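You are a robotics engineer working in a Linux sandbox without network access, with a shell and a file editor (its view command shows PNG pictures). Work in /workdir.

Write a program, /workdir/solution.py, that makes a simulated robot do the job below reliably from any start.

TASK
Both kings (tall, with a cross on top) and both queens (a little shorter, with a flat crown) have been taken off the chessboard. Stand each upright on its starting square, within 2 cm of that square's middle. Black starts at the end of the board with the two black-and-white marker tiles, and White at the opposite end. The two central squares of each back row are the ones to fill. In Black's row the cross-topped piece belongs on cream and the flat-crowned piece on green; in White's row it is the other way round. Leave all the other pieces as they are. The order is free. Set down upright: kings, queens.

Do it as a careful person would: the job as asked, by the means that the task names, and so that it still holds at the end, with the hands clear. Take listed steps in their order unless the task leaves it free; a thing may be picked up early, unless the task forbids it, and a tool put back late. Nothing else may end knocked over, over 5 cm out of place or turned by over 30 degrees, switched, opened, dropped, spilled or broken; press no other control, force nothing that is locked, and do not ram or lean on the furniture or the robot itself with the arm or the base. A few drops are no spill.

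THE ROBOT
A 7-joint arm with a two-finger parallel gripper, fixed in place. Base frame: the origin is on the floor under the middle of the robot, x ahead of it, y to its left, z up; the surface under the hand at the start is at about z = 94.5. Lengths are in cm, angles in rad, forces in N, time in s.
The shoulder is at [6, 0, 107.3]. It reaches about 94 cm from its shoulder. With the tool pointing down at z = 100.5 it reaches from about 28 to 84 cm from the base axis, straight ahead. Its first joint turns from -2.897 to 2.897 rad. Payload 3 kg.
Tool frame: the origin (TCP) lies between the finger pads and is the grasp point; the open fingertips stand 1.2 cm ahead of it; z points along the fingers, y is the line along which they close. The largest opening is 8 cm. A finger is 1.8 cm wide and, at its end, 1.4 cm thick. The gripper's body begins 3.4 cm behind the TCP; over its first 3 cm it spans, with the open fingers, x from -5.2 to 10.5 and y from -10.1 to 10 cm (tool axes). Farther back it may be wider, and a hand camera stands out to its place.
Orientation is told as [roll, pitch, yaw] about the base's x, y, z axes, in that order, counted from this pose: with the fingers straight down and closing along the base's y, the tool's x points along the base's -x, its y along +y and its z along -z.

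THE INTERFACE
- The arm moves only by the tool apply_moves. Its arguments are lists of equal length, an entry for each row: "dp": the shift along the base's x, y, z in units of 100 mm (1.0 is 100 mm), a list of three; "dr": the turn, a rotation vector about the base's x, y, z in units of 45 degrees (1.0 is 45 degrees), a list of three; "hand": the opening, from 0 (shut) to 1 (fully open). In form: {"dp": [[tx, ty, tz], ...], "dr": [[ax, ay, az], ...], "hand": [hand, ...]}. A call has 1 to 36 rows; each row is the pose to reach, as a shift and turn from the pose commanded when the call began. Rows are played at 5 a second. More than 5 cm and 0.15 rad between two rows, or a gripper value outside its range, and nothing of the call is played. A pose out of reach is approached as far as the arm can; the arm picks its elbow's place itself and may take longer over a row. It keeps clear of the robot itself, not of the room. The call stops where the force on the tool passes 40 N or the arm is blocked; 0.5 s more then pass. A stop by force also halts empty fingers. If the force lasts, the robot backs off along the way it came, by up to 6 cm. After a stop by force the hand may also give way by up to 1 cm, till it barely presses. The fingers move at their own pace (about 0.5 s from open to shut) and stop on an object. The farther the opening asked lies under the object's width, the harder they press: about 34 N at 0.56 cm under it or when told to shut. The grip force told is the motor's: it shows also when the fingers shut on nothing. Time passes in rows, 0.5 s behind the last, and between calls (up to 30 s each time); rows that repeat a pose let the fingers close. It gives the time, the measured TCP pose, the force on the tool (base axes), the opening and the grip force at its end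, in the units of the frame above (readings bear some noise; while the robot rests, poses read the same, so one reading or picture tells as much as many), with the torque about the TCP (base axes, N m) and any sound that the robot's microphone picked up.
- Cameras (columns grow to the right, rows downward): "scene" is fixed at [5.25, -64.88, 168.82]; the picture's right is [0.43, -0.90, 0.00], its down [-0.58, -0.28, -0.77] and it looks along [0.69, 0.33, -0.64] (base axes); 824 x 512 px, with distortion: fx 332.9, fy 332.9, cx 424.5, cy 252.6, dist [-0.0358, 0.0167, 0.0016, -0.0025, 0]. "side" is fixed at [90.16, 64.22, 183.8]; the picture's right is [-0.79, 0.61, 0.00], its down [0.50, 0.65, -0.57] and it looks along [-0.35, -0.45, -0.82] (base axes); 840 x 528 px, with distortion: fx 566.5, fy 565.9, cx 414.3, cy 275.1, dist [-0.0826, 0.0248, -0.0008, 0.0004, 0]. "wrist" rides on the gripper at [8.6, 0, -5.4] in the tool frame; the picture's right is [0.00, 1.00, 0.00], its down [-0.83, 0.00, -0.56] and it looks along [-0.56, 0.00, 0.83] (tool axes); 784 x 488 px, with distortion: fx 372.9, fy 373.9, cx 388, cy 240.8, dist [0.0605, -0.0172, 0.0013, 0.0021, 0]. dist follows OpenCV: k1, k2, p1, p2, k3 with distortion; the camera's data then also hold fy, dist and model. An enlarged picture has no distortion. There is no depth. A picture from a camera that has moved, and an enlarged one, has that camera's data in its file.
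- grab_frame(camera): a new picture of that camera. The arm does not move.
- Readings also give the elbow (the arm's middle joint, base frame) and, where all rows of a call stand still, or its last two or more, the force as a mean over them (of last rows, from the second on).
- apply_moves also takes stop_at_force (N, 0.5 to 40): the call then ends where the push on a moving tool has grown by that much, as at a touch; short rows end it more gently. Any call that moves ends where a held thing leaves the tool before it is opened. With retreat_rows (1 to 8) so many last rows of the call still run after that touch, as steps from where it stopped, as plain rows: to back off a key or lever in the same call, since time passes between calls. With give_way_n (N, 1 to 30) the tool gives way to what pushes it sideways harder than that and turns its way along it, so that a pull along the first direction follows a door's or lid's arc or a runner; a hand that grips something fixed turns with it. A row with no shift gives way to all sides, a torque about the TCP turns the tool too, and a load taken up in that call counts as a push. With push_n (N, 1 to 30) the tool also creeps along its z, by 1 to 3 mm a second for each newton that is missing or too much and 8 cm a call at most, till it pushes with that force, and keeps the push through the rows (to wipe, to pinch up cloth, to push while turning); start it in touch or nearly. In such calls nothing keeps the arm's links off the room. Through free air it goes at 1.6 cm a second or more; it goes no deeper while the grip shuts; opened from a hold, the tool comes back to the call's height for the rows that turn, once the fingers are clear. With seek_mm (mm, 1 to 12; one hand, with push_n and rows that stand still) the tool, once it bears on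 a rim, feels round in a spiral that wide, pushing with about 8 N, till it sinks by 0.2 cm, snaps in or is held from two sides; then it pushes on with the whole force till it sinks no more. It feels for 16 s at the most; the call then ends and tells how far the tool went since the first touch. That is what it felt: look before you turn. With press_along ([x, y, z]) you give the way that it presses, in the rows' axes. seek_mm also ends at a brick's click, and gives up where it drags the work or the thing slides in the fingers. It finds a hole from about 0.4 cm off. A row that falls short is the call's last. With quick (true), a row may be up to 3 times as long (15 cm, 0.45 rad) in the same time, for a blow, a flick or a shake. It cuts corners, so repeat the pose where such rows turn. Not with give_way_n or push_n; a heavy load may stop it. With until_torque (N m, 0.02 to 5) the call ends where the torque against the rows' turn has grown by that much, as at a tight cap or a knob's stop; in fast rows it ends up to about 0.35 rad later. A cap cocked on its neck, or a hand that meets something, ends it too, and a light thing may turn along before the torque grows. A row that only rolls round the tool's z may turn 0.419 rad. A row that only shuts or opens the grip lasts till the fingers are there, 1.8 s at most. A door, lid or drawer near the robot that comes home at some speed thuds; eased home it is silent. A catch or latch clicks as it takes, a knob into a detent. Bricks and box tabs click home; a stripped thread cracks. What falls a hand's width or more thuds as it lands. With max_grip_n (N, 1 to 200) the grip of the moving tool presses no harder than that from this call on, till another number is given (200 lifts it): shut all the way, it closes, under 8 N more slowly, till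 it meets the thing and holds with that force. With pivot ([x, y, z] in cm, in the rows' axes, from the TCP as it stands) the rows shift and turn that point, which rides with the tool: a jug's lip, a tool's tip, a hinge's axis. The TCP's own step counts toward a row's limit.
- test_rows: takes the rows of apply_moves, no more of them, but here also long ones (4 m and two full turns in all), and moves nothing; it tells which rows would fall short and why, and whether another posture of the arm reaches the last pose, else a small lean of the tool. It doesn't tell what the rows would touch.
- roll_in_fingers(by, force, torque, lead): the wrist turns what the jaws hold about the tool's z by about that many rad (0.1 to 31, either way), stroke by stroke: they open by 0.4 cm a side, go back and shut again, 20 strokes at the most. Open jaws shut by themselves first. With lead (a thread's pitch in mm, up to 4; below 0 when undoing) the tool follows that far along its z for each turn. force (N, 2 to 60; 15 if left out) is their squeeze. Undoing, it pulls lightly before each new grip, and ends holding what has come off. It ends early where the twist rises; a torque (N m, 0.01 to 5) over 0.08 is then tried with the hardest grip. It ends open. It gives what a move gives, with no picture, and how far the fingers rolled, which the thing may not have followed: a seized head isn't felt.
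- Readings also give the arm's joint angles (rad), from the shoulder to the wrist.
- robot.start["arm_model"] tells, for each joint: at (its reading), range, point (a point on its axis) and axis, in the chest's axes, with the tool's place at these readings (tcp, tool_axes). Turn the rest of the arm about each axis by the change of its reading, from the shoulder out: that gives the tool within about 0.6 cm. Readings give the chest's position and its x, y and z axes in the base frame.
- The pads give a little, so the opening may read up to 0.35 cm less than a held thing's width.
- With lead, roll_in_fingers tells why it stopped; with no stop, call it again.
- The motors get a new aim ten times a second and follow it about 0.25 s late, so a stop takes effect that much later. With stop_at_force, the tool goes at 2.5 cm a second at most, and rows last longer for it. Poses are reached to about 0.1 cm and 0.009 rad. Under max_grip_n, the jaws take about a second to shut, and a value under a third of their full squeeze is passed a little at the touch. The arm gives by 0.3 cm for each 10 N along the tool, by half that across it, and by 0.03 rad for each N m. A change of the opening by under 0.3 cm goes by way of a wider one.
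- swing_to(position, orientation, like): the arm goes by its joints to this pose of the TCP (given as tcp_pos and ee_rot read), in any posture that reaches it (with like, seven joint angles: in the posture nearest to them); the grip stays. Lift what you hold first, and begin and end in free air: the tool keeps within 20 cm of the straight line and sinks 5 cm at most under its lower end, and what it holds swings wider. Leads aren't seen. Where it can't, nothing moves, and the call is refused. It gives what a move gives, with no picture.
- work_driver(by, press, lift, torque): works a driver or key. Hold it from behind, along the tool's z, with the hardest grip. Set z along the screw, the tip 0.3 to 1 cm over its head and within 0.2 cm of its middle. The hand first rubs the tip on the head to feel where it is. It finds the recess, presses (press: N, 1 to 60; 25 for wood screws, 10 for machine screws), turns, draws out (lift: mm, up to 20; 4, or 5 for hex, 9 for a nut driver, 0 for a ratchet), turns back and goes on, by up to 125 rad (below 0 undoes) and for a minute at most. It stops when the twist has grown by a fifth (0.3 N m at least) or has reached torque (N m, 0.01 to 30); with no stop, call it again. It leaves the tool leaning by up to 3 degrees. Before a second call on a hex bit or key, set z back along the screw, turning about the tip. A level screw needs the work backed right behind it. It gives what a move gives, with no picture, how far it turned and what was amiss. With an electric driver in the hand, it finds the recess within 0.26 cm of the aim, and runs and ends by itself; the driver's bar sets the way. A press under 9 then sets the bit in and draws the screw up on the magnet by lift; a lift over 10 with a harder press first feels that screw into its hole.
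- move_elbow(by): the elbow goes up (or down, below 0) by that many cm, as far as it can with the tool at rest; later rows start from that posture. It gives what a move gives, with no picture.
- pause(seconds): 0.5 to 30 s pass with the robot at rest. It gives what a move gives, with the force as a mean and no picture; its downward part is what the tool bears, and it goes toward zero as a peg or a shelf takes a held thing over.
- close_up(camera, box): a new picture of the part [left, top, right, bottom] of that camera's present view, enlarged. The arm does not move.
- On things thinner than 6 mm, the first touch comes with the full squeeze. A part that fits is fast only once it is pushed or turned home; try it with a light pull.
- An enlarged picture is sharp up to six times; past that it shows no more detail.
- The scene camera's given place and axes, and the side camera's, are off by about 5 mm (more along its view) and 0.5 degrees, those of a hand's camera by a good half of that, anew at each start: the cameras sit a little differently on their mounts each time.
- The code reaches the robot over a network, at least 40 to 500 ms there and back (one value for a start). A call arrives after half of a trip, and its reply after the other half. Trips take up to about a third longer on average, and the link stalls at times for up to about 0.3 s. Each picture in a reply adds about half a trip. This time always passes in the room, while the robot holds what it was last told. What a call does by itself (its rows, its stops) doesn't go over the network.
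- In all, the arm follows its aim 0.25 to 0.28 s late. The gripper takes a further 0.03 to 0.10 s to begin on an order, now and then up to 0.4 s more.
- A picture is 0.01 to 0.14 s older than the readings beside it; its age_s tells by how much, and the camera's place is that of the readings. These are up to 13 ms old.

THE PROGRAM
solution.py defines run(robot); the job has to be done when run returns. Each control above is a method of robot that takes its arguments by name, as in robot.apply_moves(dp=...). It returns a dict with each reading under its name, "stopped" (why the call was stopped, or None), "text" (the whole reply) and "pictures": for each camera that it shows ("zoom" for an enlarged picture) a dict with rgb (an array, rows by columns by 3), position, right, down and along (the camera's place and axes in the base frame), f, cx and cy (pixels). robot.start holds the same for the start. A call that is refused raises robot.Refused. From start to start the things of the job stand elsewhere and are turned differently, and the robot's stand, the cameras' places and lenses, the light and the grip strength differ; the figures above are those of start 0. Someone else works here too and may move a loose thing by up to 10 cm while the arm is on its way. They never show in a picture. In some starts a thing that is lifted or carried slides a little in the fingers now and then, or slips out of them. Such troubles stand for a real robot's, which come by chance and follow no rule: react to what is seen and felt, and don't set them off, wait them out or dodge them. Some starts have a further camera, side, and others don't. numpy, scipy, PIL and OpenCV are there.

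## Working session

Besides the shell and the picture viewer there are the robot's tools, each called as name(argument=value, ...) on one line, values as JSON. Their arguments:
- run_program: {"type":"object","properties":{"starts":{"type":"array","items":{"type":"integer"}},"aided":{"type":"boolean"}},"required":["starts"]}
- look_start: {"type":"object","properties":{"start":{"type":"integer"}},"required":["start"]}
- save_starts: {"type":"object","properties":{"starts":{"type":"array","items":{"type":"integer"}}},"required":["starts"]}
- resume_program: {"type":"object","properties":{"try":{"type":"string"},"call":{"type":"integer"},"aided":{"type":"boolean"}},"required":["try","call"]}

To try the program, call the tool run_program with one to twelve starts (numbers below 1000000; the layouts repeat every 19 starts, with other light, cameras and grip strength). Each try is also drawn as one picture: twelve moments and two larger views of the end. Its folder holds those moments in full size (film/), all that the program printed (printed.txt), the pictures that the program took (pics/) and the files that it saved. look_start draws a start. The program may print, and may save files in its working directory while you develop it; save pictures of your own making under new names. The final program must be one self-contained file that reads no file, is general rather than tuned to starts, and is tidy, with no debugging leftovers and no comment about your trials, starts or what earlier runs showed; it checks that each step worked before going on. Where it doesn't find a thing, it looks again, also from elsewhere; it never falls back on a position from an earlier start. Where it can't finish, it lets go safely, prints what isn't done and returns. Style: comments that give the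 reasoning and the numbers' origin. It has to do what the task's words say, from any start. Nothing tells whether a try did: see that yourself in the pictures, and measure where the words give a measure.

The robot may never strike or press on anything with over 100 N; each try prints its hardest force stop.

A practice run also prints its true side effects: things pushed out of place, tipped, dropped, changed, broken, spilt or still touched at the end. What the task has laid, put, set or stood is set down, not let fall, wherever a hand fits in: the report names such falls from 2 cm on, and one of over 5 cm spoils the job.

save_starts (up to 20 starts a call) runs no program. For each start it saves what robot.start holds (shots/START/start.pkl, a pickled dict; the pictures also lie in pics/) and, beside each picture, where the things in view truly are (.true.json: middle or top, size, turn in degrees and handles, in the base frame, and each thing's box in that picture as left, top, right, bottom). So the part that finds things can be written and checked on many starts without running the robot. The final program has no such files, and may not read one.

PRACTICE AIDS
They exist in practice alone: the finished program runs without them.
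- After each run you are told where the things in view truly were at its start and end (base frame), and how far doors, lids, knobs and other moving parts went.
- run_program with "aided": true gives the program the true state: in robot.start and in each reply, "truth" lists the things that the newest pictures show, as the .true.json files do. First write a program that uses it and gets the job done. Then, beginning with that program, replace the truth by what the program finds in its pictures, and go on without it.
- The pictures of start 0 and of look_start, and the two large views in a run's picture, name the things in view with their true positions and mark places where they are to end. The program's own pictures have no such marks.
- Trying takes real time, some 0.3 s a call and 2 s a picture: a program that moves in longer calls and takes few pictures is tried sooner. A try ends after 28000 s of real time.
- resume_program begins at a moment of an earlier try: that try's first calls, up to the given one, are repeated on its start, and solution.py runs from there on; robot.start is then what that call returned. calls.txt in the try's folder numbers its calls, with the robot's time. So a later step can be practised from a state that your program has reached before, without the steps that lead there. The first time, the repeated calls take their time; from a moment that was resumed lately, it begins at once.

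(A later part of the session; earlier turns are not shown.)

```bash
cd /workdir && ls && ls src runs && wc -l src/*.py && cat src/a_head.py src/b_geom.py
```

```text
base.py
kin.py
overlay.py
pics
prof.py
runs
sheet.py
shots
solution.py
src
start0
summ.py
v
runs:
002_start0
003_start0
004_start0
005_start0
007_start0
008_start13
008_start2
008_start7

src:
a_head.py
aided.py
b_geom.py
d_plan.py
e_arm.py
   48 src/a_head.py
   87 src/aided.py
  223 src/b_geom.py
  156 src/d_plan.py
  117 src/e_arm.py
  631 total
"""Stand both kings and both queens on their starting squares.

The hand camera finds the board and the loose pieces, a model of the whole arm picks grips and
an order that touch nothing else, and every piece is looked at before it is taken, while it is
held and after it is let go.  Lengths are in cm, in the base frame; angles are in rad unless a
name or a comment says degrees.
"""
import itertools
from dataclasses import dataclass, field, replace

import cv2
import numpy as np
from scipy.optimize import least_squares
from scipy.spatial.transform import Rotation

UP = np.array([0.0, 0.0, 1.0])

# ---------------------------------------------------------------------------------------------
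# The chess set (sizes measured in close pictures)
# ---------------------------------------------------------------------------------------------
TABLE_Z = 94.5          # from the robot's description; the board's measured height refines it
BOARD_RISE = 3.6        # playing surface above the table
SQUARE = 3.93           # pitch of the squares
FRAME = 18.2            # from the board's middle to the outside of its red frame

# Turned outlines as (height, radius).  The king's cross counts as its upright bar only.
PROFILE = {
    "king": np.array([(0, 1.5), (0.2, 1.6), (0.4, 1.56), (0.45, 1.42), (0.7, 1.4), (0.76, 1.17),
                      (2, 0.87), (3.5, 0.59), (5, 0.49), (6, 0.54), (6.25, 0.77), (6.38, 0.86),
                      (6.55, 0.77), (6.75, 0.6), (7.3, 0.78), (7.72, 0.9), (8.1, 0.73),
                      (8.4, 0.22), (9.6, 0.2)]),
    "queen": np.array([(0, 1.5), (0.2, 1.6), (0.4, 1.56), (0.45, 1.42), (0.7, 1.4), (0.76, 1.17),
                       (2, 0.84), (3.5, 0.54), (5, 0.44), (6.3, 0.48), (6.7, 0.67), (6.82, 0.73),
                       (6.95, 0.7), (7.1, 0.66), (7.52, 0.84), (8.3, 1.11), (8.45, 1.06),
                       (8.6, 0.8)]),
}
# Balls (height, radius) that wrap a piece, for keeping clear of it.  "other" wraps any of the
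# smaller pieces: the bishop is the tallest (7.9), the knight's head the widest.
WRAP = {
    "king": [(0.6, 1.65), (2.2, 1.1), (3.6, 0.9), (5, 0.9), (6.4, 1.0), (7.7, 1.0), (9.05, 0.75)],
    "queen": [(0.6, 1.65), (2.2, 1.1), (3.6, 0.9), (5, 0.9), (6.4, 0.9), (7.9, 1.25)],
    "other": [(0.6, 1.55), (2.6, 1.4), (4.6, 1.4), (6.5, 1.45)],
}
# Where the pads go on a standing piece: on the king's collar and head, on the queen's crown.
# Both leave the hand's body (3.4 behind the pads) above the tallest piece.
GRIP_HEIGHTS = {"king": (7.2, 7.9), "queen": (7.95,)}
OPENING = 4.0           # 0.9 of room on each side of the widest head
HELD_WIDTH = (0.6, 3.3)  # the fingers stand this far apart on a stem and on a foot, at the most


def unit(v):
    return v / np.maximum(np.linalg.norm(v, axis=-1, keepdims=True), 1e-9)


def heading(angle):
    """Level unit vector(s) at this angle from the base's x."""
    angle = np.asarray(angle, float)
    return np.stack([np.cos(angle), np.sin(angle), np.zeros_like(angle)], -1)


def turn(rotvec):
    return Rotation.from_rotvec(rotvec).as_matrix()


def box_distance(points, middle, half):
    """Distance of points from an axis-parallel box, negative inside."""
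    out = np.abs(points - middle) - half
    return np.linalg.norm(np.maximum(out, 0), axis=-1) + np.minimum(out.max(-1), 0)


@dataclass(eq=False)
class Piece:
    colour: str
    kind: str
    foot: np.ndarray = None                                  # middle of its underside
    axis: np.ndarray = field(default_factory=UP.copy)        # from the foot to the top
    score: float = 0.0                                       # how well pictures bear it out

    @property
    def name(self):
        return f"{self.colour} {self.kind}"

    @property
    def standing(self):
        return self.axis[2] > 0.9

    def point(self, height):
        return self.foot + height * self.axis

    def balls(self):
        return np.array([(*self.point(h), r) for h, r in WRAP[self.kind]])


@dataclass(eq=False)
class Board:
    """Its y axis runs from White's end to Black's, its x axis along the rows."""
    middle: np.ndarray
    yaw: float
    green: int = 0          # (file + row) % 2 of the green squares, both counted from 0
    empty: frozenset = frozenset()      # squares that were seen to be bare

    @property
    def axes(self):
        return turn(self.yaw * UP)

    @property
    def table_z(self):
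        return self.middle[2] - BOARD_RISE

    def to_base(self, x, y):
        x, y = np.broadcast_arrays(x, y)
        return self.middle + np.stack([x, y, np.zeros(x.shape)], -1) @ self.axes.T

    def to_board(self, points):
        return (points - self.middle) @ self.axes

    def square(self, file, row):
        return self.to_base((file - 3.5) * SQUARE, (row - 3.5) * SQUARE)

    def home(self, piece):
        """White's king and Black's queen belong on green, the other two on cream."""
        row = 0 if piece.colour == "white" else 7
        on_green = (piece.colour == "white") == (piece.kind == "king")
        file = next(f for f in (3, 4) if ((f + row) % 2 == self.green) == on_green)
        return self.square(file, row)

    def distance(self, points):
        """Distance from the board's slab, taken to reach down to the table."""
        return box_distance(self.to_board(points), -2 * UP, np.array([FRAME, FRAME, 2.2]))

    def balls(self):
        """The other pieces: every square counts as taken unless it was seen bare."""
        free = self.empty | {(3, 0), (4, 0), (3, 7), (4, 7)}
        return np.vstack([Piece("", "other", self.square(*at)).balls()
                          for at in itertools.product(range(8), repeat=2) if at not in free])


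# ---------------------------------------------------------------------------------------------
# The arm's shape and reach
# ---------------------------------------------------------------------------------------------
SHOULDER = np.array([6.0, 0.0, 107.3])
TOOL_DOWN = np.diag([-1.0, 1.0, -1.0])      # the tool's axes when its orientation reads zero
# Per joint: offset, length, twist (modified Denavit-Hartenberg), then the sign and the zero of
# its reading.  They reproduce the points and axes in robot.start["arm_model"].
LINKS = [(0, 0, 0, 1, 0), (0, 0, -np.pi / 2, 1, 0), (0, 31.6, np.pi / 2, 1, 0),
         (8.25, 0, np.pi / 2, -1, 0), (-8.25, 38.4, -np.pi / 2, 1, 0),
         (0, 0, np.pi / 2, -1, np.pi), (8.8, 20.7, np.pi / 2, 1, np.pi)]
# The joints' ranges, less about 0.15 because the arm's own posture strays from the planned one.
# The elbow's lower end is where the arm is straight.
JOINT_MIN = np.array([-2.7, -1.6, -2.7, 0.47, -2.7, -0.42, -3.5])
JOINT_MAX = np.array([2.7, 1.6, 2.7, 2.88, 2.7, 2.97, 1.9])
# Balls (link, x, y, z, radius) around the links from the upper arm to the wrist, and boxes
# (middle, half size; tool axes) around the hand, fitted to the robot's outline in pictures.
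ARM_BALLS = np.array([
    (1, 0, -13, 0, 6), (1, 0, -18, 0, 6), (2, 0, 0, -10, 6), (2, 2, 1.5, -6, 5.8),
    (2, 5, 3.5, -3, 5.8), (2, 8.25, 6, 0, 5.6), (2, 8.25, 2, 0, 5.6), (3, 0, 0, 2, 5.6),
    (3, 0, 0, 6, 5.6), (3, -4, 3, 3.5, 5.8), (3, -8.25, 6.5, 1, 5.8), (3, -8.25, 11, 0, 6),
    (4, 0, 0, -22, 6), (4, 0, 4, -18, 5.2), (4, 0, 2.5, -13, 5.2), (4, 0, 7.5, -13, 4),
    (4, 0, 4, -6.5, 5.2), (4, 0, 8.5, -7, 4), (4, 0, 8, 0, 5), (4, 0, 4, 0, 5.4),
    (5, 0, 0, 1, 5.2), (5, 4.4, 0, 0, 5.2), (5, 8.8, 3.5, 0, 5), (5, 8.8, -1.5, 0, 5),
    (6, 0, 0, -13.2, 4.8), (6, 0, -6.4, -12.2, 3.4)])
HAND_BOXES = np.array([
    [(0, 0, -5), (2.2, 10.2, 1.6)], [(0, 0, -8.7), (3.2, 10.4, 2.3)],       # body
    [(-3.6, 0, -5.9), (1.6, 1.6, 2.5)],                                     # block on its back
    [(8.8, 0, -5.9), (2.0, 1.6, 2.1)], [(5.5, 0, -8), (2.5, 0.7, 3)]])      # camera and bracket
CORNERS = np.array(list(itertools.product((-1, 1), repeat=3)))


def hand_boxes(opening):
    """The hand's boxes with those of both pads and both fingers."""
    y = opening / 2
    fingers = [box for s in (-1, 1) for box in ([(0, s * (y + 0.7), 0.2), (0.9, 0.7, 1.0)],
                                                [(0, s * (y + 1.6), -2.1), (1.05, 1.0, 1.3)])]
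    return np.concatenate([HAND_BOXES, fingers])


def link_frames(joints):
    """The seven links' frames (n, 7, 4, 4) for n postures; the last one is the tool's."""
    joints = np.atleast_2d(joints)
    frame = np.tile(np.eye(4), (len(joints), 1, 1))
    frame[:, :3, 3] = SHOULDER
    frames = []
    for (offset, length, twist, sign, zero), reading in zip(LINKS, joints.T):
        c, s = np.cos(sign * reading + zero), np.sin(sign * reading + zero)
        ct, st = np.cos(twist), np.sin(twist)
        step = np.zeros_like(frame)
        step[:, 0, 0], step[:, 0, 1] = c, -s
        step[:, 1, 0], step[:, 1, 1] = s * ct, c * ct
        step[:, 2, 0], step[:, 2, 1] = s * st, c * st
        step[:, 1:3, 2] = -st, ct
        step[:, :, 3] = offset, -length * st, length * ct, 1
        frame = frame @ step
        frames.append(frame)
    return np.stack(frames, 1)


def bearing(points):
    """Direction of points as seen from the shoulder."""
    return np.arctan2(points[..., 1] - SHOULDER[1], points[..., 0] - SHOULDER[0])


def reach(points):
    return np.linalg.norm((points - SHOULDER)[..., :2], axis=-1)


def tool_axes(facing, lean):
    """The tool with its camera on the side `facing` and its fingertips swung up towards that
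    side by `lean`.  The fingers always close along a level line, so they don't twist a piece."""
    facing, lean = np.broadcast_arrays(np.asarray(facing, float), np.asarray(lean, float))
    c, s = np.cos(lean)[..., None], np.sin(lean)[..., None]
    x, z = c * heading(facing) + s * UP, s * heading(facing) - c * UP
    return np.stack([x, np.cross(z, x), z], -1)


def solve_arm(positions, axes):
    """Postures for n tool poses with the elbow straight up (joint 3 at zero), and for each
    whether it exists.  Damped least squares, begun from a half-stretched arm."""
    positions, axes = np.reshape(positions, (-1, 3)), np.reshape(axes, (-1, 3, 3))
    joints = np.tile([0.0, 0.3, 0, 1.5, 0, 1.2, 0], (len(positions), 1))
    joints[:, 0] = bearing(positions)
    roll = joints[:, 0] - np.arctan2(axes[:, 1, 1], axes[:, 0, 1]) + np.pi / 2
    low = (JOINT_MIN[6] + JOINT_MAX[6]) / 2 - np.pi
    joints[:, 6] = (roll - low) % (2 * np.pi) + low
    signs = np.array([link[3] for link in LINKS]) * [1, 1, 0, 1, 1, 1, 1]
    for _ in range(40):
        frames = link_frames(joints)
        tcp, spin = frames[:, 6, :3, 3], frames[:, :, :3, 2] * signs[:, None]
        twist = Rotation.from_matrix(axes @ frames[:, 6, :3, :3].transpose(0, 2, 1)).as_rotvec()
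        # 30 cm of shift weigh as much as one radian.
        error = np.hstack([(positions - tcp) / 30, twist])
        slope = np.concatenate([np.cross(spin, tcp[:, None] - frames[:, :, :3, 3]) / 30, spin], 2)
        normal = slope.transpose(0, 2, 1) @ slope + 2e-4 * np.eye(6)
        step = (slope @ np.linalg.solve(normal, error[..., None]))[..., 0]
        step *= np.minimum(1, 0.3 / (np.abs(step).max(1, keepdims=True) + 1e-9))
        joints = np.clip(joints + step, JOINT_MIN, JOINT_MAX)
    return joints, np.linalg.norm(error, axis=1) < 0.003


def room_from_balls(joints, opening, balls):
    """Per posture, the least gap between the robot and any of the balls (x, y, z, radius)."""
    frames = link_frames(joints)
    if not len(balls):
        return np.full(len(frames), np.inf)
    local = (balls[:, :3] - frames[:, 6, None, :3, 3]) @ frames[:, 6, :3, :3]
    hand = np.min([box_distance(local, *box) for box in hand_boxes(opening)], 0)
    centres = arm_centres(frames)
    squares = ((centres ** 2).sum(-1)[..., None] + (balls[:, :3] ** 2).sum(-1)
               - 2 * centres @ balls[:, :3].T)
    arm = (np.sqrt(np.maximum(squares, 0)) - ARM_BALLS[:, 4, None]).min(1)
    return (np.minimum(hand, arm - ARM_DOUBT) - balls[:, 3]).min(1)


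def room_from_ground(joints, opening, board):
    """Per posture, the least gap between the robot and the table or the board's slab."""
    frames = link_frames(joints)
    boxes = hand_boxes(opening)
    # Points along each box's long (y) edges, since an edge may meet the board between corners.
    edges = np.vstack([CORNERS * [1, t, 1] for t in (1, 0.6, 0.2)])
    local = (boxes[:, None, 0] + boxes[:, None, 1] * edges).reshape(-1, 3)
    hand = local @ frames[:, 6, :3, :3].transpose(0, 2, 1) + frames[:, 6, None, :3, 3]
    points = np.concatenate([hand, arm_centres(frames)], 1)
    radii = np.r_[np.zeros(len(local)), ARM_BALLS[:, 4] + ARM_DOUBT]
    return (np.minimum(points[..., 2] - board.table_z, board.distance(points)) - radii).min(1)


def arm_centres(frames):
    links = frames[:, ARM_BALLS[:, 0].astype(int)]
    return (links[..., :3, :3] @ ARM_BALLS[:, 1:4, None])[..., 0] + links[..., :3, 3]


ARM_DOUBT = 0.5         # the links' places are less sure than the hand's
```

```bash
cd /workdir && cat src/d_plan.py src/e_arm.py src/aided.py
```

```text
# ---------------------------------------------------------------------------------------------
# Planning
# ---------------------------------------------------------------------------------------------
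CARRY_RISE = BOARD_RISE + 11.0   # a carried foot above the table: 1.3 over a king on the board
ENOUGH_ROOM = 1.5                # more than this is no safer: the hand is placed to about 0.2


@dataclass
class Way:
    """One way for the hand to come to a piece: the path runs from the carrying height down to
    the grip, and is left the same way."""
    height: float
    lean: float
    axes: np.ndarray
    path: np.ndarray
    room: float


class Ways:
    """All ways that the arm can reach for a piece that stands, or is to stand, at `foot`."""

    def __init__(self, kind, foot, board):
        grid = [(h, lean, facing) for h in GRIP_HEIGHTS[kind]
                for lean in (-10, 0, 10, 20, 25, 30, 35, 40, 45, 50, 55, 60)
                for facing in (range(-180, 180, 15) if lean < 20 else range(-48, 49, 8))]
        height, lean, facing = np.array(grid, float).T
        lean, facing = np.radians(lean), np.radians(facing)
        outward = heading(bearing(foot) + facing)
        axes = tool_axes(bearing(foot) + facing, lean)
        # Between the pieces on the board the way is straight up.  On the table a leaning hand
        # also draws back as it rises, since the arm reaches less far up there.
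        on_board = foot[2] > board.table_z + 1
        back = outward * np.sin(lean)[:, None] * (0 if on_board else 8)
        grip = foot + height[:, None] * UP
        top = board.table_z + CARRY_RISE - foot[2]
        path = np.stack([grip + top * UP - back, grip + 5.5 * UP - 0.4 * back,
                         grip + 1.5 * UP, grip], 1)
        joints, found = solve_arm(path, np.repeat(axes, 4, 0))
        keep = found.reshape(-1, 4).all(1)
        self.height, self.lean, self.axes, self.path = (a[keep] for a in (height, lean, axes, path))
        self.joints = joints.reshape(-1, 4, 7)[keep].reshape(-1, 7)
        self.fixed_room = np.minimum(self._least(room_from_ground(self.joints, OPENING, board)),
                                     self._least(room_from_balls(self.joints, OPENING, board.balls())))
        # What speaks against a way, in cm of room: a leaning hand, a high grip, a stretched
        # elbow, and a wrist turned far from the middle of its range.
        joints = self.joints.reshape(-1, 4, 7)
        self.cost = (0.6 * np.abs(self.lean) + 0.5 * (self.height - min(GRIP_HEIGHTS[kind]))
                     + 1.0 * np.maximum(0.8 - joints[:, :, 3].min(1), 0)
                     + 0.04 * np.abs(joints[:, 3, 6] + 0.8))
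        self.known = {}

    @staticmethod
    def _least(room):
        return room.reshape(-1, 4).min(1)

    def room(self, others):
        """Each way's least gap from everything, with the given kings and queens about."""
        room = self.fixed_room
        for other in others:
            key = (other.kind, *other.foot, *other.axis)
                balls = other.balls()
                gaps = self._least(room_from_balls(self.joints, OPENING, balls))
                # The held piece (1.6 at its foot) travels the path as well.
                feet = self.path - self.height[:, None, None] * UP
                feet = np.concatenate([feet, (feet[:, 1:] + feet[:, :-1]) / 2], 1)
                passing = np.linalg.norm(feet[:, :, None] + 0.6 * UP - balls[:, :3], axis=-1)
                self.known[key] = np.minimum(gaps, (passing - balls[:, 3]).min((1, 2)) - 0.6)
            room = np.minimum(room, self.known[key])
        return room

    def best(self, others):
        """For each grip (height, lean), the worth of its best way and that way."""
        room = self.room(others)
        worth = np.minimum(room, ENOUGH_ROOM) + 0.03 * np.minimum(room, 5) - self.cost
        best = {}
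        for i in np.argsort(-worth):
            grip = (self.height[i], self.lean[i])
            if grip not in best and room[i] > 0:
                best[grip] = worth[i], Way(*grip, self.axes[i], self.path[i], room[i])
        return best


def choose_transfer(source, target, others):
    """The best pair of ways with the same grip, so that the piece arrives upright, with its
    worth.  Where two separate grips are clearly better, the second way is None: the piece is
    to be put down nearer the robot and taken anew."""
    takes, puts = source.best(others), target.best(others)
    if not takes or not puts:
        return -np.inf, None, None
    take_worth, take = max(takes.values(), key=lambda found: found[0])
    put_worth = max(worth for worth, _ in puts.values())
    plans = [(min(take_worth, put_worth) - 0.45, take, None)]
    plans += [(min(takes[g][0], puts[g][0]) + 0.01 * (takes[g][0] + puts[g][0]),
               takes[g][1], puts[g][1]) for g in takes if g in puts]
    return max(plans, key=lambda plan: plan[0])


def choose_next(pieces, todo, board):
    """The piece to begin with: the first of the order whose tightest step is the roomiest."""
    sources = {p: Ways(p.kind, p.foot, board) for p in todo}
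    targets = {p: Ways(p.kind, board.home(p), board) for p in todo}
    at_home = {p: Piece(p.colour, p.kind, board.home(p)) for p in todo}
    worths = {}

    def worth(piece, done):
        if (piece, done) not in worths:
            others = [at_home[p] if p in done else p for p in pieces if p is not piece]
            takes, puts = sources[piece].best(others), targets[piece].best(others)
            worths[piece, done] = [max((w for w, _ in ways.values()), default=-9)
                                   for ways in (takes, puts)]
        return worths[piece, done]

    def rank(order):
        steps = [w for i, p in enumerate(order) for w in worth(p, frozenset(order[:i]))]
        # Among orders that are as good, near pieces go first and so leave the arm's way.
        nearest_first = sum(i * reach(p.foot) for i, p in enumerate(order))
        return sum(-np.exp(-2 * w) for w in steps) + 1e-4 * nearest_first

    return max(itertools.permutations(todo), key=rank)[0]


# The hand camera's place in the tool's axes, and how far it looks aside from the fingers.
CAMERA_PLACE = np.array([8.6, 0.0, -5.4])
CAMERA_ASIDE = np.radians(34)


def camera_poses(target, side, rise, distance):
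    """Tool poses that point the hand camera at the target from this side, this far above the
    level and from this far away."""
    side, rise, distance = (np.asarray(a, float) for a in np.broadcast_arrays(side, rise, distance))
    axes = tool_axes(side, rise + CAMERA_ASIDE - np.pi / 2)
    away = np.cos(rise)[..., None] * heading(side) + np.sin(rise)[..., None] * UP
    return target + distance[..., None] * away - axes @ CAMERA_PLACE, axes


def choose_look(target, side, rise, distance, board, pieces):
    """The reachable tool pose that comes nearest to the wished view of the target, stays well
    above all things and has no loose piece in its line of sight."""
    grid = np.array(list(itertools.product(np.radians(np.arange(-180, 180, 20)),
                                           np.radians([-20, -10, 0, 10, 20]), (0, 6, 12))))
    positions, axes = camera_poses(target, side + grid[:, 0], rise + grid[:, 1], distance + grid[:, 2])
    joints, found = solve_arm(positions, axes)
    cost = np.abs(grid) @ [1.0, 2.0, 0.05] + np.maximum(0.8 - joints[:, 3], 0)
    high = room_from_ground(joints, 8.0, board) > 13.0
    sight = unit(positions + axes @ CAMERA_PLACE - target)
    for piece in pieces:
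        if np.linalg.norm((piece.point(4) - target)[:2]) > 2.5:
            offsets = piece.balls()[:, :3] - target
            aside = np.linalg.norm(np.cross(sight[:, None], offsets), axis=-1).min(1)
            cost += 0.5 * np.maximum(4.0 - aside, 0)
    cost[~(found & high)] = np.inf
    best = np.argmin(cost)
    return (positions[best], axes[best]) if np.isfinite(cost[best]) else None


# ---------------------------------------------------------------------------------------------
# Moving
# ---------------------------------------------------------------------------------------------
class Setback(Exception):
    """A step didn't go as planned; the job looks again and plans anew."""


class Arm:
    """The robot's controls in terms of tool poses, with the newest readings."""

    def __init__(self, robot):
        self.robot = robot
        self.opening = robot.start["gripper_width"]
        self._read(robot.start)
        self.aim = self.position, self.axes

    def _read(self, reply):
        self.position = np.array(reply["tcp_pos"], float)
        self.axes = Rotation.from_euler("xyz", reply["ee_rot"]).as_matrix() @ TOOL_DOWN
        self.joints = np.array(reply["joint angles"], float)
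        self.width = reply["gripper_width"]

    def _arrived(self, reply, position, axes):
        """Rows count from the commanded pose.  That is the one asked for, unless the call was
        cut short."""
        self._read(reply)
        missed = (reply["stopped"] or "out of reach" in reply["text"]
                  or np.linalg.norm(self.position - position) > 0.8)
        self.aim = (self.position, self.axes) if missed else (position, axes)
        return reply["stopped"]

    def play(self, positions, axes, **options):
        """Plays the poses as rows, 36 to a call.  Returns why it was stopped, or None."""
        for first in range(0, len(positions), 36):
            rows = slice(first, first + 36)
            shifts = (positions[rows] - self.aim[0]) / 10
            turns = Rotation.from_matrix(axes[rows] @ self.aim[1].T).as_rotvec() / (np.pi / 4)
            reply = self.robot.apply_moves(dp=shifts.tolist(), dr=turns.tolist(),
                                           hand=[self.opening / 8] * len(shifts), **options)
            stopped = self._arrived(reply, positions[rows][-1], axes[rows][-1])
            if stopped:
                return stopped
            if np.linalg.norm(self.position - positions[rows][-1]) > 1.5:
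                return "it fell short"
        return None

    def move(self, points, axes=None, step=2.5, **options):
        """Goes straight from point to point, `step` cm a row at most, and turns on the way."""
        corners = np.vstack([self.aim[0], points])
        axes = self.aim[1] if axes is None else axes
        twist = Rotation.from_matrix(axes @ self.aim[1].T).as_rotvec()
        legs = [np.linspace(a, b, int(np.linalg.norm(b - a) / step) + 2)[1:]
                for a, b in zip(corners, corners[1:])]
        line = np.vstack([corners[:1], *legs])
        count = max(len(line) - 1, int(np.linalg.norm(twist) / 0.1) + 1)
        share = np.arange(1, count + 1) / count
        positions = np.stack([np.interp(share, np.linspace(0, 1, len(line)), c) for c in line.T], 1)
        return self.play(positions, turn(share[:, None] * twist) @ self.aim[1], **options)

    def must_move(self, points, axes=None, step=2.5, **options):
        stopped = self.move(points, axes, step, **options)
        if stopped:
            raise Setback(f"a move ended early ({stopped})")

    def settle(self, position):
        """Takes out the 0.1 to 0.4 cm that the arm is left off by after a longer move."""
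        for _ in range(2):
            error = position - self.position
            if np.linalg.norm(error) > 0.12:
                self.must_move([self.aim[0] + error])
                self.aim = position, self.aim[1]

    def set_fingers(self, opening):
        """Three rows and the rest behind them outlast the fingers' lag and travel."""
        self.opening = opening
        self.play(np.tile(self.aim[0], (3, 1)), np.tile(self.aim[1], (3, 1, 1)))

    def arc(self, position, axes):
        """Carries a piece round the shoulder.  Bearing, reach, height, lean and wrist roll all
        change evenly, so the way stays in reach and the piece as upright as at both ends."""
        ends = []
        for p, a in (self.aim, (position, axes)):
            facing = np.arctan2(a[1, 1], a[0, 1]) + np.pi / 2
            low = np.pi - (JOINT_MIN[6] + JOINT_MAX[6]) / 2 - np.pi
            roll = (facing - bearing(p) - low) % (2 * np.pi) + low
            ends.append([bearing(p), reach(p), p[2], roll, np.arctan2(a[2, 0], -a[2, 2])])
        start, change = np.array(ends[0]), np.subtract(ends[1], ends[0])
        length = np.linalg.norm([change[0] * max(start[1], ends[1][1]), change[1], change[2]])
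        angle = np.hypot(change[0] + change[3], change[4])
        # The pace swells and ebbs; at its peak it is 3.9 cm or 0.13 rad a row.
        count = int(max(length / 2.5, angle / 0.08)) + 2
        share = (1 - np.cos(np.pi * np.arange(1, count + 1) / count)) / 2
        way = start + share[:, None] * change
        positions = SHOULDER * [1, 1, 0] + way[:, 1:2] * heading(way[:, 0]) + way[:, 2:3] * UP
        stopped = self.play(positions, tool_axes(way[:, 0] + way[:, 3], way[:, 4]))
        if stopped:
            raise Setback(f"carrying ended early ({stopped})")

    def swing(self, goal):
        """Goes by the joints to a posture.  Long swings are refused, so the big joints go
        0.5 rad at a time."""
        start = self.joints
        count = int(np.abs(goal - start)[:4].max() / 0.5) + 1
        for joints in np.linspace(start, goal, count + 1)[1:]:
            tool = link_frames(joints)[0, 6]
            position, axes = tool[:3, 3], tool[:3, :3]
            angles = Rotation.from_matrix(axes @ TOOL_DOWN).as_euler("xyz")
            try:
                reply = self.robot.swing_to(position=position.tolist(), orientation=angles.tolist(),
                                            like=joints.tolist())
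            except self.robot.Refused as refusal:
                raise Setback(f"a swing was refused ({refusal})")
            stopped = self._arrived(reply, position, axes)
            if stopped:
                raise Setback(f"a swing ended early ({stopped})")

import pickle, time
class Spy:
    def __init__(s,robot): s.r=robot; s.start=robot.start; s.Refused=robot.Refused; s.truth=robot.start.get('truth'); s.last=robot.start; s.n=0
    def __getattr__(s,name):
        def call(**kw):
            r=getattr(s.r,name)(**kw); s.n+=1
            if 'truth' in r: s.truth=r['truth']
            if 'tcp_pos' in r:
                s.last=r
                extra=[l for l in r['text'].split('\n') if l.split(':')[0] not in('time','tcp_pos','ee_rot','wrist_force','torque','gripper_width','finger_force','joint angles','elbow','chest position','chest axes','mean force',"joints allow a turn about the tool's z of")]
                if extra: print('     !',s.n,name,r['time'],r['tcp_pos'],'w',r['gripper_width'],extra)
            return r
        return call
def run(real):
    robot=Spy(real); arm=Arm(robot); shots=[0]
    def shot(tag):
        r=robot.grab_frame(camera='wrist'); p=dict(r['pictures']['wrist']); 
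        p['rgb']=cv2.imencode('.png',p['rgb'])[1]
        pickle.dump(dict(pic=p,truth=r['truth'],position=arm.position,axes=arm.axes,width=arm.width,joints=arm.joints),open(f's{shots[0]:03d}_{tag}.pkl','wb')); shots[0]+=1
    def royal(): return [t for t in robot.truth if t['name'] in('chess king','chess queen')]
    def go(p,a):
        q,ok=solve_arm(p,a); assert ok[0],p
        arm.swing(q[0])
    def show(tag):
        t=min(royal(),key=lambda t:np.linalg.norm(np.array(t['centre'])-arm.position))
        print('  ',tag,robot.n,robot.last['time'],np.round(arm.position,2),'err',np.round(arm.position-arm.aim[0],2),'q3',arm.joints[2],'w',arm.width,t['name'][6:],t['centre'],'tilt',t['tilt'],'rel',np.round((t['centre']-arm.position)@arm.axes,1))
    arm.must_move([[*arm.position[:2],130]],step=4)
    order=[-54,-18,18,54] if bearing(arm.position)<0 else [54,18,-18,-54]
    for ring,(r,z,lean,azs) in enumerate(((36,134,0,order),(64,130,-5,order[::-1]))):
        for az in np.radians(azs):
            go(SHOULDER*[1,1,0]+r*heading(az)+z*UP,tool_axes(az+np.pi,np.radians(lean))); shot('survey')
    sq={t['name'][7:]:np.array(t['top']) for t in robot.truth if t['name'].startswith('square')}
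    mid=np.mean(list(sq.values()),0);d=sq['d8']+sq['e8']-sq['d1']-sq['e1']
    board=Board(mid,np.arctan2(d[1],d[0])-np.pi/2)
    occ={(0,0),(1,0),(2,0),(5,0),(7,0),(0,1),(1,1),(2,1),(5,1),(6,1),(7,1),(5,2),(3,3),(4,3),(2,4),(3,4),(4,5),(0,6),(1,6),(5,6),(6,6),(7,6),(0,7),(1,7),(2,7),(5,7),(6,7),(7,7)}
    board.empty=frozenset(set(itertools.product(range(8),repeat=2))-occ)
    for side,rise,dist in ((180,62,36),(90,75,34),(0,95,34)):
        go(*choose_look(board.middle,bearing(board.middle)+np.radians(side),np.radians(rise),dist,board,[])); shot('board')
    names=[('black','king'),('black','queen'),('white','king'),('white','queen')]
    pieces=[Piece(c,k,np.array([*t['centre'][:2],94.5])) for (c,k),t in zip(names,royal())]
    def update():
        moved=False
        for p,t in zip(pieces,royal()):
            f=np.array([*t['centre'][:2],t['foot_top_z'][0]])
            if np.linalg.norm(f-p.foot)>0.6 and p is not held: print('   MOVED',p.name,p.foot,t); moved=True
            if p is not held: p.foot=f; p.axis=UP if t['tilt']<20 else heading(0)
        return moved
    todo=list(pieces); held=None
    for attempt in range(12):
        if not todo: break
        update(); t0=time.time()
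        todo=[p for p in pieces if np.linalg.norm(p.foot-board.home(p))>1 and p.standing]
        if not todo: break
        p=choose_next(pieces,todo,board); others=[o for o in pieces if o is not p]
        try:
            go(*choose_look(p.point(4.5),bearing(p.foot)+np.pi,np.radians(46),27,board,pieces)); shot('look')
            if update(): continue
            target=board.home(p)
            worth,take,put=choose_transfer(Ways(p.kind,p.foot,board),Ways(p.kind,target,board),others)
            if put is None:
                for r in (66,60,54):
                  for da in (0,-.1,-.2,.1):
                    target=SHOULDER*[1,1,0]+r*heading(bearing(p.foot)+da)+94.5*UP
                    if board.distance(target)>7 and all(np.linalg.norm(target-o.foot)>9 for o in others):
                        put=Ways(p.kind,target,board).best(others).get((take.height,take.lean),(0,None))[1]
                    if put: break
                  if put: break
            print(p.name,np.round(p.foot,1),'->',np.round(target,1),'h',take.height,'lean',round(np.degrees(take.lean)),'room',round(take.room,1),round(put.room,1),'plan s',round(time.time()-t0,1))
            go(take.path[0],take.axes); arm.opening=OPENING
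            arm.must_move(take.path[1:2],take.axes); shot('near'); show('near')
            if update(): arm.must_move(take.path[:1]); continue
            arm.must_move(take.path[2:],step=1); arm.settle(take.path[3]); arm.set_fingers(0); held=p; show('grip')
            arm.must_move(take.path[2:0:-1],step=1.5); shot('held'); show('held')
            arm.must_move(take.path[:1]); show('high')
            arm.arc(put.path[0],put.axes); shot('hover'); show('hover')
            arm.settle(put.path[0])
            arm.must_move(put.path[1:3],step=1.5,stop_at_force=4); shot('low'); show('low')
            st=arm.move([put.path[3]-1*UP],step=0.2,stop_at_force=3); show('touch')
            arm.set_fingers(OPENING); held=None
            arm.must_move(put.path[2::-1],step=1.5); shot('placed'); show('left'); update()
        except Setback as e:
            print('SETBACK',e); show('setback'); shot('setback'); held=None
            arm.set_fingers(OPENING); arm.move([[*(arm.position[:2]-5*heading(bearing(arm.position))[:2]),119]]); shot('setback2'); update()
    for side,rise,dist in ((180,62,36),):
        go(*choose_look(board.middle,bearing(board.middle)+np.radians(side),np.radians(rise),dist,board,[])); shot('final')
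    print([(p.name,round(np.linalg.norm(p.foot-board.home(p)),2)) for p in pieces])
```

```bash
cd /workdir && cat runs/008_start7/printed.txt | cut -c1-260; ls runs/008_start7 runs/008_start7/film
```

```text
white queen [28.  12.3 94.5] -> [51.1 25.2 98.1] h 7.95 lean -10 room 4.7 1.9 plan s 8.8
   near 38 51.9 [ 28.57  12.51 107.78] err [ 0.08 -0.06 -0.17] q3 -0.021 w 4.02 queen [28.0, 12.3, 98.8] tilt 0 rel [ 1.  -0.1  8.9]
   grip 41 56.1 [ 27.99  12.33 102.45] err [-0.01  0.03  0.  ] q3 -0.012 w 2.14 queen [28.0, 12.3, 98.8] tilt 0 rel [0.6 0.  3.6]
   held 43 57.6 [ 28.68  12.49 108.12] err [ 0.19 -0.08  0.17] q3 -0.023 w 2.03 queen [28.7, 12.5, 103.2] tilt 0 rel [0.9 0.  4.8]
   high 44 59.1 [ 29.26  12.98 117.07] err [0.05 0.   0.02] q3 -0.016 w 2.03 queen [29.3, 13.1, 112.1] tilt 0 rel [ 1.  -0.1  4.9]
   hover 47 69.6 [ 51.07  25.19 117.13] err [-0.02 -0.02  0.08] q3 0.836 w 2.03 queen [51.0, 25.2, 112.2] tilt 0 rel [0.9 0.  4.8]
   low 49 74.1 [ 51.12  25.32 107.62] err [0.03 0.11 0.07] q3 0.935 w 2.03 queen [51.0, 25.3, 102.7] tilt 0 rel [ 1.  -0.   4.8]
     ! 50 apply_moves 75.7 [51.25, 25.25, 107.34] w 2.03 ["stopped in row 4: the force on the tool changed by as much as was asked; the commanded pose now lies on the row's line, as far along as the tool got"]
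   touch 50 75.7 [ 51.25  25.25 107.34] err [0. 0. 0.] q3 0.937 w 2.03 queen [51.2, 25.2, 102.4] tilt 0 rel [ 0.9 -0.1  4.9]
   left 53 79.3 [ 50.92  25.07 117.19] err [-0.17 -0.14  0.14] q3 0.824 w 3.93 queen [51.1, 25.2, 102.4] tilt 0 rel [ 2.4  0.1 14.6]
   MOVED white queen [28.  12.3 94.5] {'name': 'chess queen', 'centre': [51.1, 25.2, 102.4], 'size': [3.2, 3.2, 8.6], 'yaw': 50.0, 'tilt': 0, 'foot_top_z': [98.1, 106.7]}
white king [41.4  1.8 94.5] -> [55.  25.3 98.1] h 7.2 lean 0 room 6.0 1.7 plan s 6.5
   near 59 87.6 [ 41.36   1.82 107.29] err [-0.04  0.02  0.09] q3 -0.016 w 3.93 king [41.4, 1.8, 99.3] tilt 0 rel [ 0.  -0.1  8. ]
   grip 62 91.8 [ 41.38   1.84 101.68] err [-0.02  0.04 -0.02] q3 -0.019 w 1.67 king [41.4, 1.8, 99.4] tilt 0 rel [ 0.  -0.   2.3]
   held 64 93.4 [ 41.14   1.72 107.21] err [-0.26 -0.08  0.01] q3 -0.021 w 1.67 king [41.1, 1.7, 104.9] tilt 0 rel [0.1 0.  2.3]
   high 65 94.8 [ 41.33   1.61 116.2 ] err [-0.07 -0.19 -0.1 ] q3 -0.023 w 0.01 king [40.5, 2.1, 99.7] tilt 13 rel [ 0.3  0.9 16.5]
     ! 66 apply_moves 95.9 [41.48, 1.88, 116.2] w 0.01 ['stopped in row 3: the held thing left the tool; the commanded pose is now the measured one']
SETBACK carrying ended early (stopped in row 3: the held thing left the tool; the commanded pose is now the measured one)
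   setback 66 95.9 [ 41.48   1.88 116.2 ] err [0. 0. 0.] q3 -0.016 w 0.01 king [35.9, 5.7, 95.7] tilt 95 rel [ 1.1  6.6 20.5]
   MOVED white king [41.4  1.8 94.5] {'name': 'chess king', 'centre': [35.9, 5.7, 95.7], 'size': [3.2, 3.2, 9.7], 'yaw': -130.0, 'tilt': 95, 'foot_top_z': [93.2, 98.2]}
black queen [74.  10.  94.5] -> [50.6 52.7 98.1] h 7.95 lean 0 room 6.3 1.8 plan s 6.1
   near 77 108.7 [ 73.89   9.98 107.92] err [-0.11 -0.02 -0.03] q3 0.019 w 3.99 queen [74.0, 10.0, 98.8] tilt 0 rel [-0.1 -0.1  9.1]
   grip 80 112.9 [ 74.09   9.96 102.52] err [ 0.09 -0.04  0.07] q3 0.021 w 2.09 queen [74.0, 10.0, 98.8] tilt 1 rel [0.  0.1 3.7]
   held 82 114.6 [ 74.08  10.   108.07] err [0.08 0.   0.12] q3 0.024 w 2.09 queen [74.0, 10.0, 104.4] tilt 1 rel [0.  0.1 3.7]
   high 83 116.1 [ 74.15  10.05 117.16] err [0.15 0.05 0.11] q3 0.028 w 2.09 queen [74.1, 10.1, 113.4] tilt 1 rel [-0.   0.1  3.8]
   hover 85 122.0 [ 50.67  52.58 117.02] err [ 0.08 -0.14 -0.03] q3 0.496 w 2.09 queen [50.7, 52.5, 113.3] tilt 1 rel [0.  0.1 3.7]
   low 88 127.3 [ 50.55  52.81 107.7 ] err [-0.04  0.09  0.15] q3 0.492 w 2.09 queen [50.6, 52.8, 104.0] tilt 1 rel [0.1 0.  3.7]
     ! 89 apply_moves 130.0 [50.51, 52.72, 106.12] w 2.09 ["stopped in row 10: the force on the tool changed by as much as was asked; the commanded pose now lies on the row's line, as far along as the tool got"]
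   touch 89 130.0 [ 50.51  52.72 106.12] err [0. 0. 0.] q3 0.49 w 2.09 queen [50.5, 52.7, 102.4] tilt 1 rel [0.  0.  3.7]
   left 92 133.5 [ 50.69  52.66 117.02] err [ 0.1  -0.06 -0.03] q3 0.503 w 4.01 queen [50.5, 52.6, 102.4] tilt 0 rel [-0.1  0.2 14.6]
   MOVED black queen [74.  10.  94.5] {'name': 'chess queen', 'centre': [50.5, 52.6, 102.4], 'size': [3.2, 3.2, 8.6], 'yaw': 117.0, 'tilt': 0, 'foot_top_z': [98.1, 106.7]}
black king [97.  -2.3 94.5] -> [72.  -1.7 94.5] h 7.2 lean 45 room 5.7 5.7 plan s 7.1
   near 98 145.4 [ 94.91  -1.68 107.32] err [ 0.07 -0.06  0.12] q3 0.026 w 4.01 king [97.0, -2.3, 99.3] tilt 0 rel [-4.1 -0.   7.2]
   grip 100 148.9 [ 97.06  -2.28 101.7 ] err [0.06 0.02 0.  ] q3 0.024 w 1.72 king [97.0, -2.3, 99.4] tilt 0 rel [-1.7  0.   1.6]
   held 102 151.4 [ 94.94  -1.64 107.42] err [ 0.1  -0.02  0.22] q3 0.031 w 1.72 king [94.9, -1.6, 105.0] tilt 0 rel [-1.8 -0.   1.7]
   high 103 152.9 [ 91.76  -0.66 116.37] err [ 0.16 -0.06  0.07] q3 0.017 w 1.72 king [91.7, -0.6, 114.0] tilt 0 rel [-1.7 -0.   1.6]
   hover 105 155.6 [ 68.37   2.57 116.38] err [ 0.07 -0.06  0.08] q3 -0.147 w 1.72 king [68.3, 2.6, 114.0] tilt 0 rel [-1.7  0.   1.6]
   low 108 162.8 [ 71.98  -1.71 103.12] err [ 0.   -0.04 -0.08] q3 -0.204 w 1.71 king [71.9, -1.7, 100.8] tilt 0 rel [-1.7  0.1  1.6]
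     ! 109 apply_moves 165.6 [71.96, -1.68, 101.73] w 1.71 ["stopped in row 10: the force on the tool changed by as much as was asked; the commanded pose now lies on the row's line, as far along as the tool got"]
   touch 109 165.6 [ 71.96  -1.68 101.73] err [0. 0. 0.] q3 -0.208 w 1.71 king [71.9, -1.6, 99.4] tilt 0 rel [-1.7 -0.   1.6]
   left 112 170.7 [ 68.47   2.69 116.3 ] err [0.17 0.06 0.  ] q3 -0.126 w 3.99 king [71.9, -1.6, 99.3] tilt 0 rel [-8.2  0.1 15.9]
   MOVED black king [97.  -2.3 94.5] {'name': 'chess king', 'centre': [71.9, -1.6, 99.3], 'size': [3.2, 3.2, 9.7], 'yaw': -92.0, 'tilt': 0, 'foot_top_z': [94.5, 104.2]}
black king [71.9 -1.6 94.5] -> [54.5 52.8 98.1] h 7.2 lean 0 room 6.0 1.6 plan s 4.9
   near 118 179.6 [ 71.89  -1.49 107.14] err [-0.01  0.11 -0.06] q3 0.028 w 3.99 king [71.9, -1.6, 99.3] tilt 0 rel [ 0.1 -0.1  7.8]
   grip 122 184.5 [ 71.87  -1.73 101.72] err [-0.03 -0.13  0.02] q3 0.028 w 1.7 king [71.9, -1.6, 99.4] tilt 0 rel [-0.1  0.1  2.3]
   held 124 186.2 [ 71.93  -1.73 107.24] err [ 0.03 -0.13  0.04] q3 0.028 w 1.7 king [72.0, -1.6, 104.9] tilt 0 rel [-0.1  0.   2.3]
   high 125 187.6 [ 72.09  -1.58 116.18] err [ 0.19  0.02 -0.12] q3 0.031 w 1.7 king [72.2, -1.5, 113.8] tilt 0 rel [-0.1 -0.   2.4]
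   hover 127 193.4 [ 54.51  52.63 116.31] err [-0.   -0.16  0.01] q3 0.178 w 1.68 king [54.6, 52.6, 113.9] tilt 0 rel [-0.1 -0.   2.4]
   low 130 198.6 [ 54.4   52.83 106.82] err [-0.11  0.04  0.02] q3 0.176 w 1.68 king [54.5, 52.8, 104.5] tilt 0 rel [-0.1 -0.   2.3]
     ! 131 apply_moves 201.4 [54.46, 52.74, 105.28] w 1.67 ["stopped in row 11: the force on the tool changed by as much as was asked; the commanded pose now lies on the row's line, as far along as the tool got"]
   touch 131 201.4 [ 54.46  52.74 105.28] err [0. 0. 0.] q3 0.175 w 1.67 king [54.6, 52.7, 103.0] tilt 0 rel [-0.1 -0.   2.3]
   left 134 205.1 [ 54.63  52.91 116.54] err [0.12 0.12 0.24] q3 0.176 w 3.98 king [54.6, 52.7, 102.9] tilt 0 rel [ 0.1 -0.2 13.6]
   MOVED black king [71.9 -1.6 94.5] {'name': 'chess king', 'centre': [54.6, 52.7, 102.9], 'size': [3.2, 3.2, 9.7], 'yaw': -132.0, 'tilt': 0, 'foot_top_z': [98.1, 107.8]}
[('black king', np.float64(0.12)), ('black queen', np.float64(0.14)), ('white king', np.float64(27.8)), ('white queen', np.float64(0.02))]
runs/008_start7:
calls.txt
film
film.png
pics
printed.txt
s000_survey.pkl
s001_survey.pkl
s002_survey.pkl
s003_survey.pkl
s004_survey.pkl
s005_survey.pkl
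s006_survey.pkl
s007_survey.pkl
s008_board.pkl
s009_board.pkl
s010_board.pkl
s011_look.pkl
s012_near.pkl
s013_held.pkl
s014_hover.pkl
s015_low.pkl
s016_placed.pkl
s017_look.pkl
s018_near.pkl
s019_held.pkl
s020_setback.pkl
s021_setback2.pkl
s022_look.pkl
s023_near.pkl
s024_held.pkl
s025_hover.pkl
s026_low.pkl
s027_placed.pkl
s028_look.pkl
s029_near.pkl
s030_held.pkl
s031_hover.pkl
s032_low.pkl
s033_placed.pkl
s034_look.pkl
s035_near.pkl
s036_held.pkl
s037_hover.pkl
s038_low.pkl
s039_placed.pkl
s040_final.pkl
solution.py

runs/008_start7/film:
00_0s.png
01_17s.png
02_30s.png
03_50s.png
04_74s.png
05_86s.png
06_103s.png
07_115s.png
08_139s.png
09_166s.png
10_185s.png
11_208s.png
```

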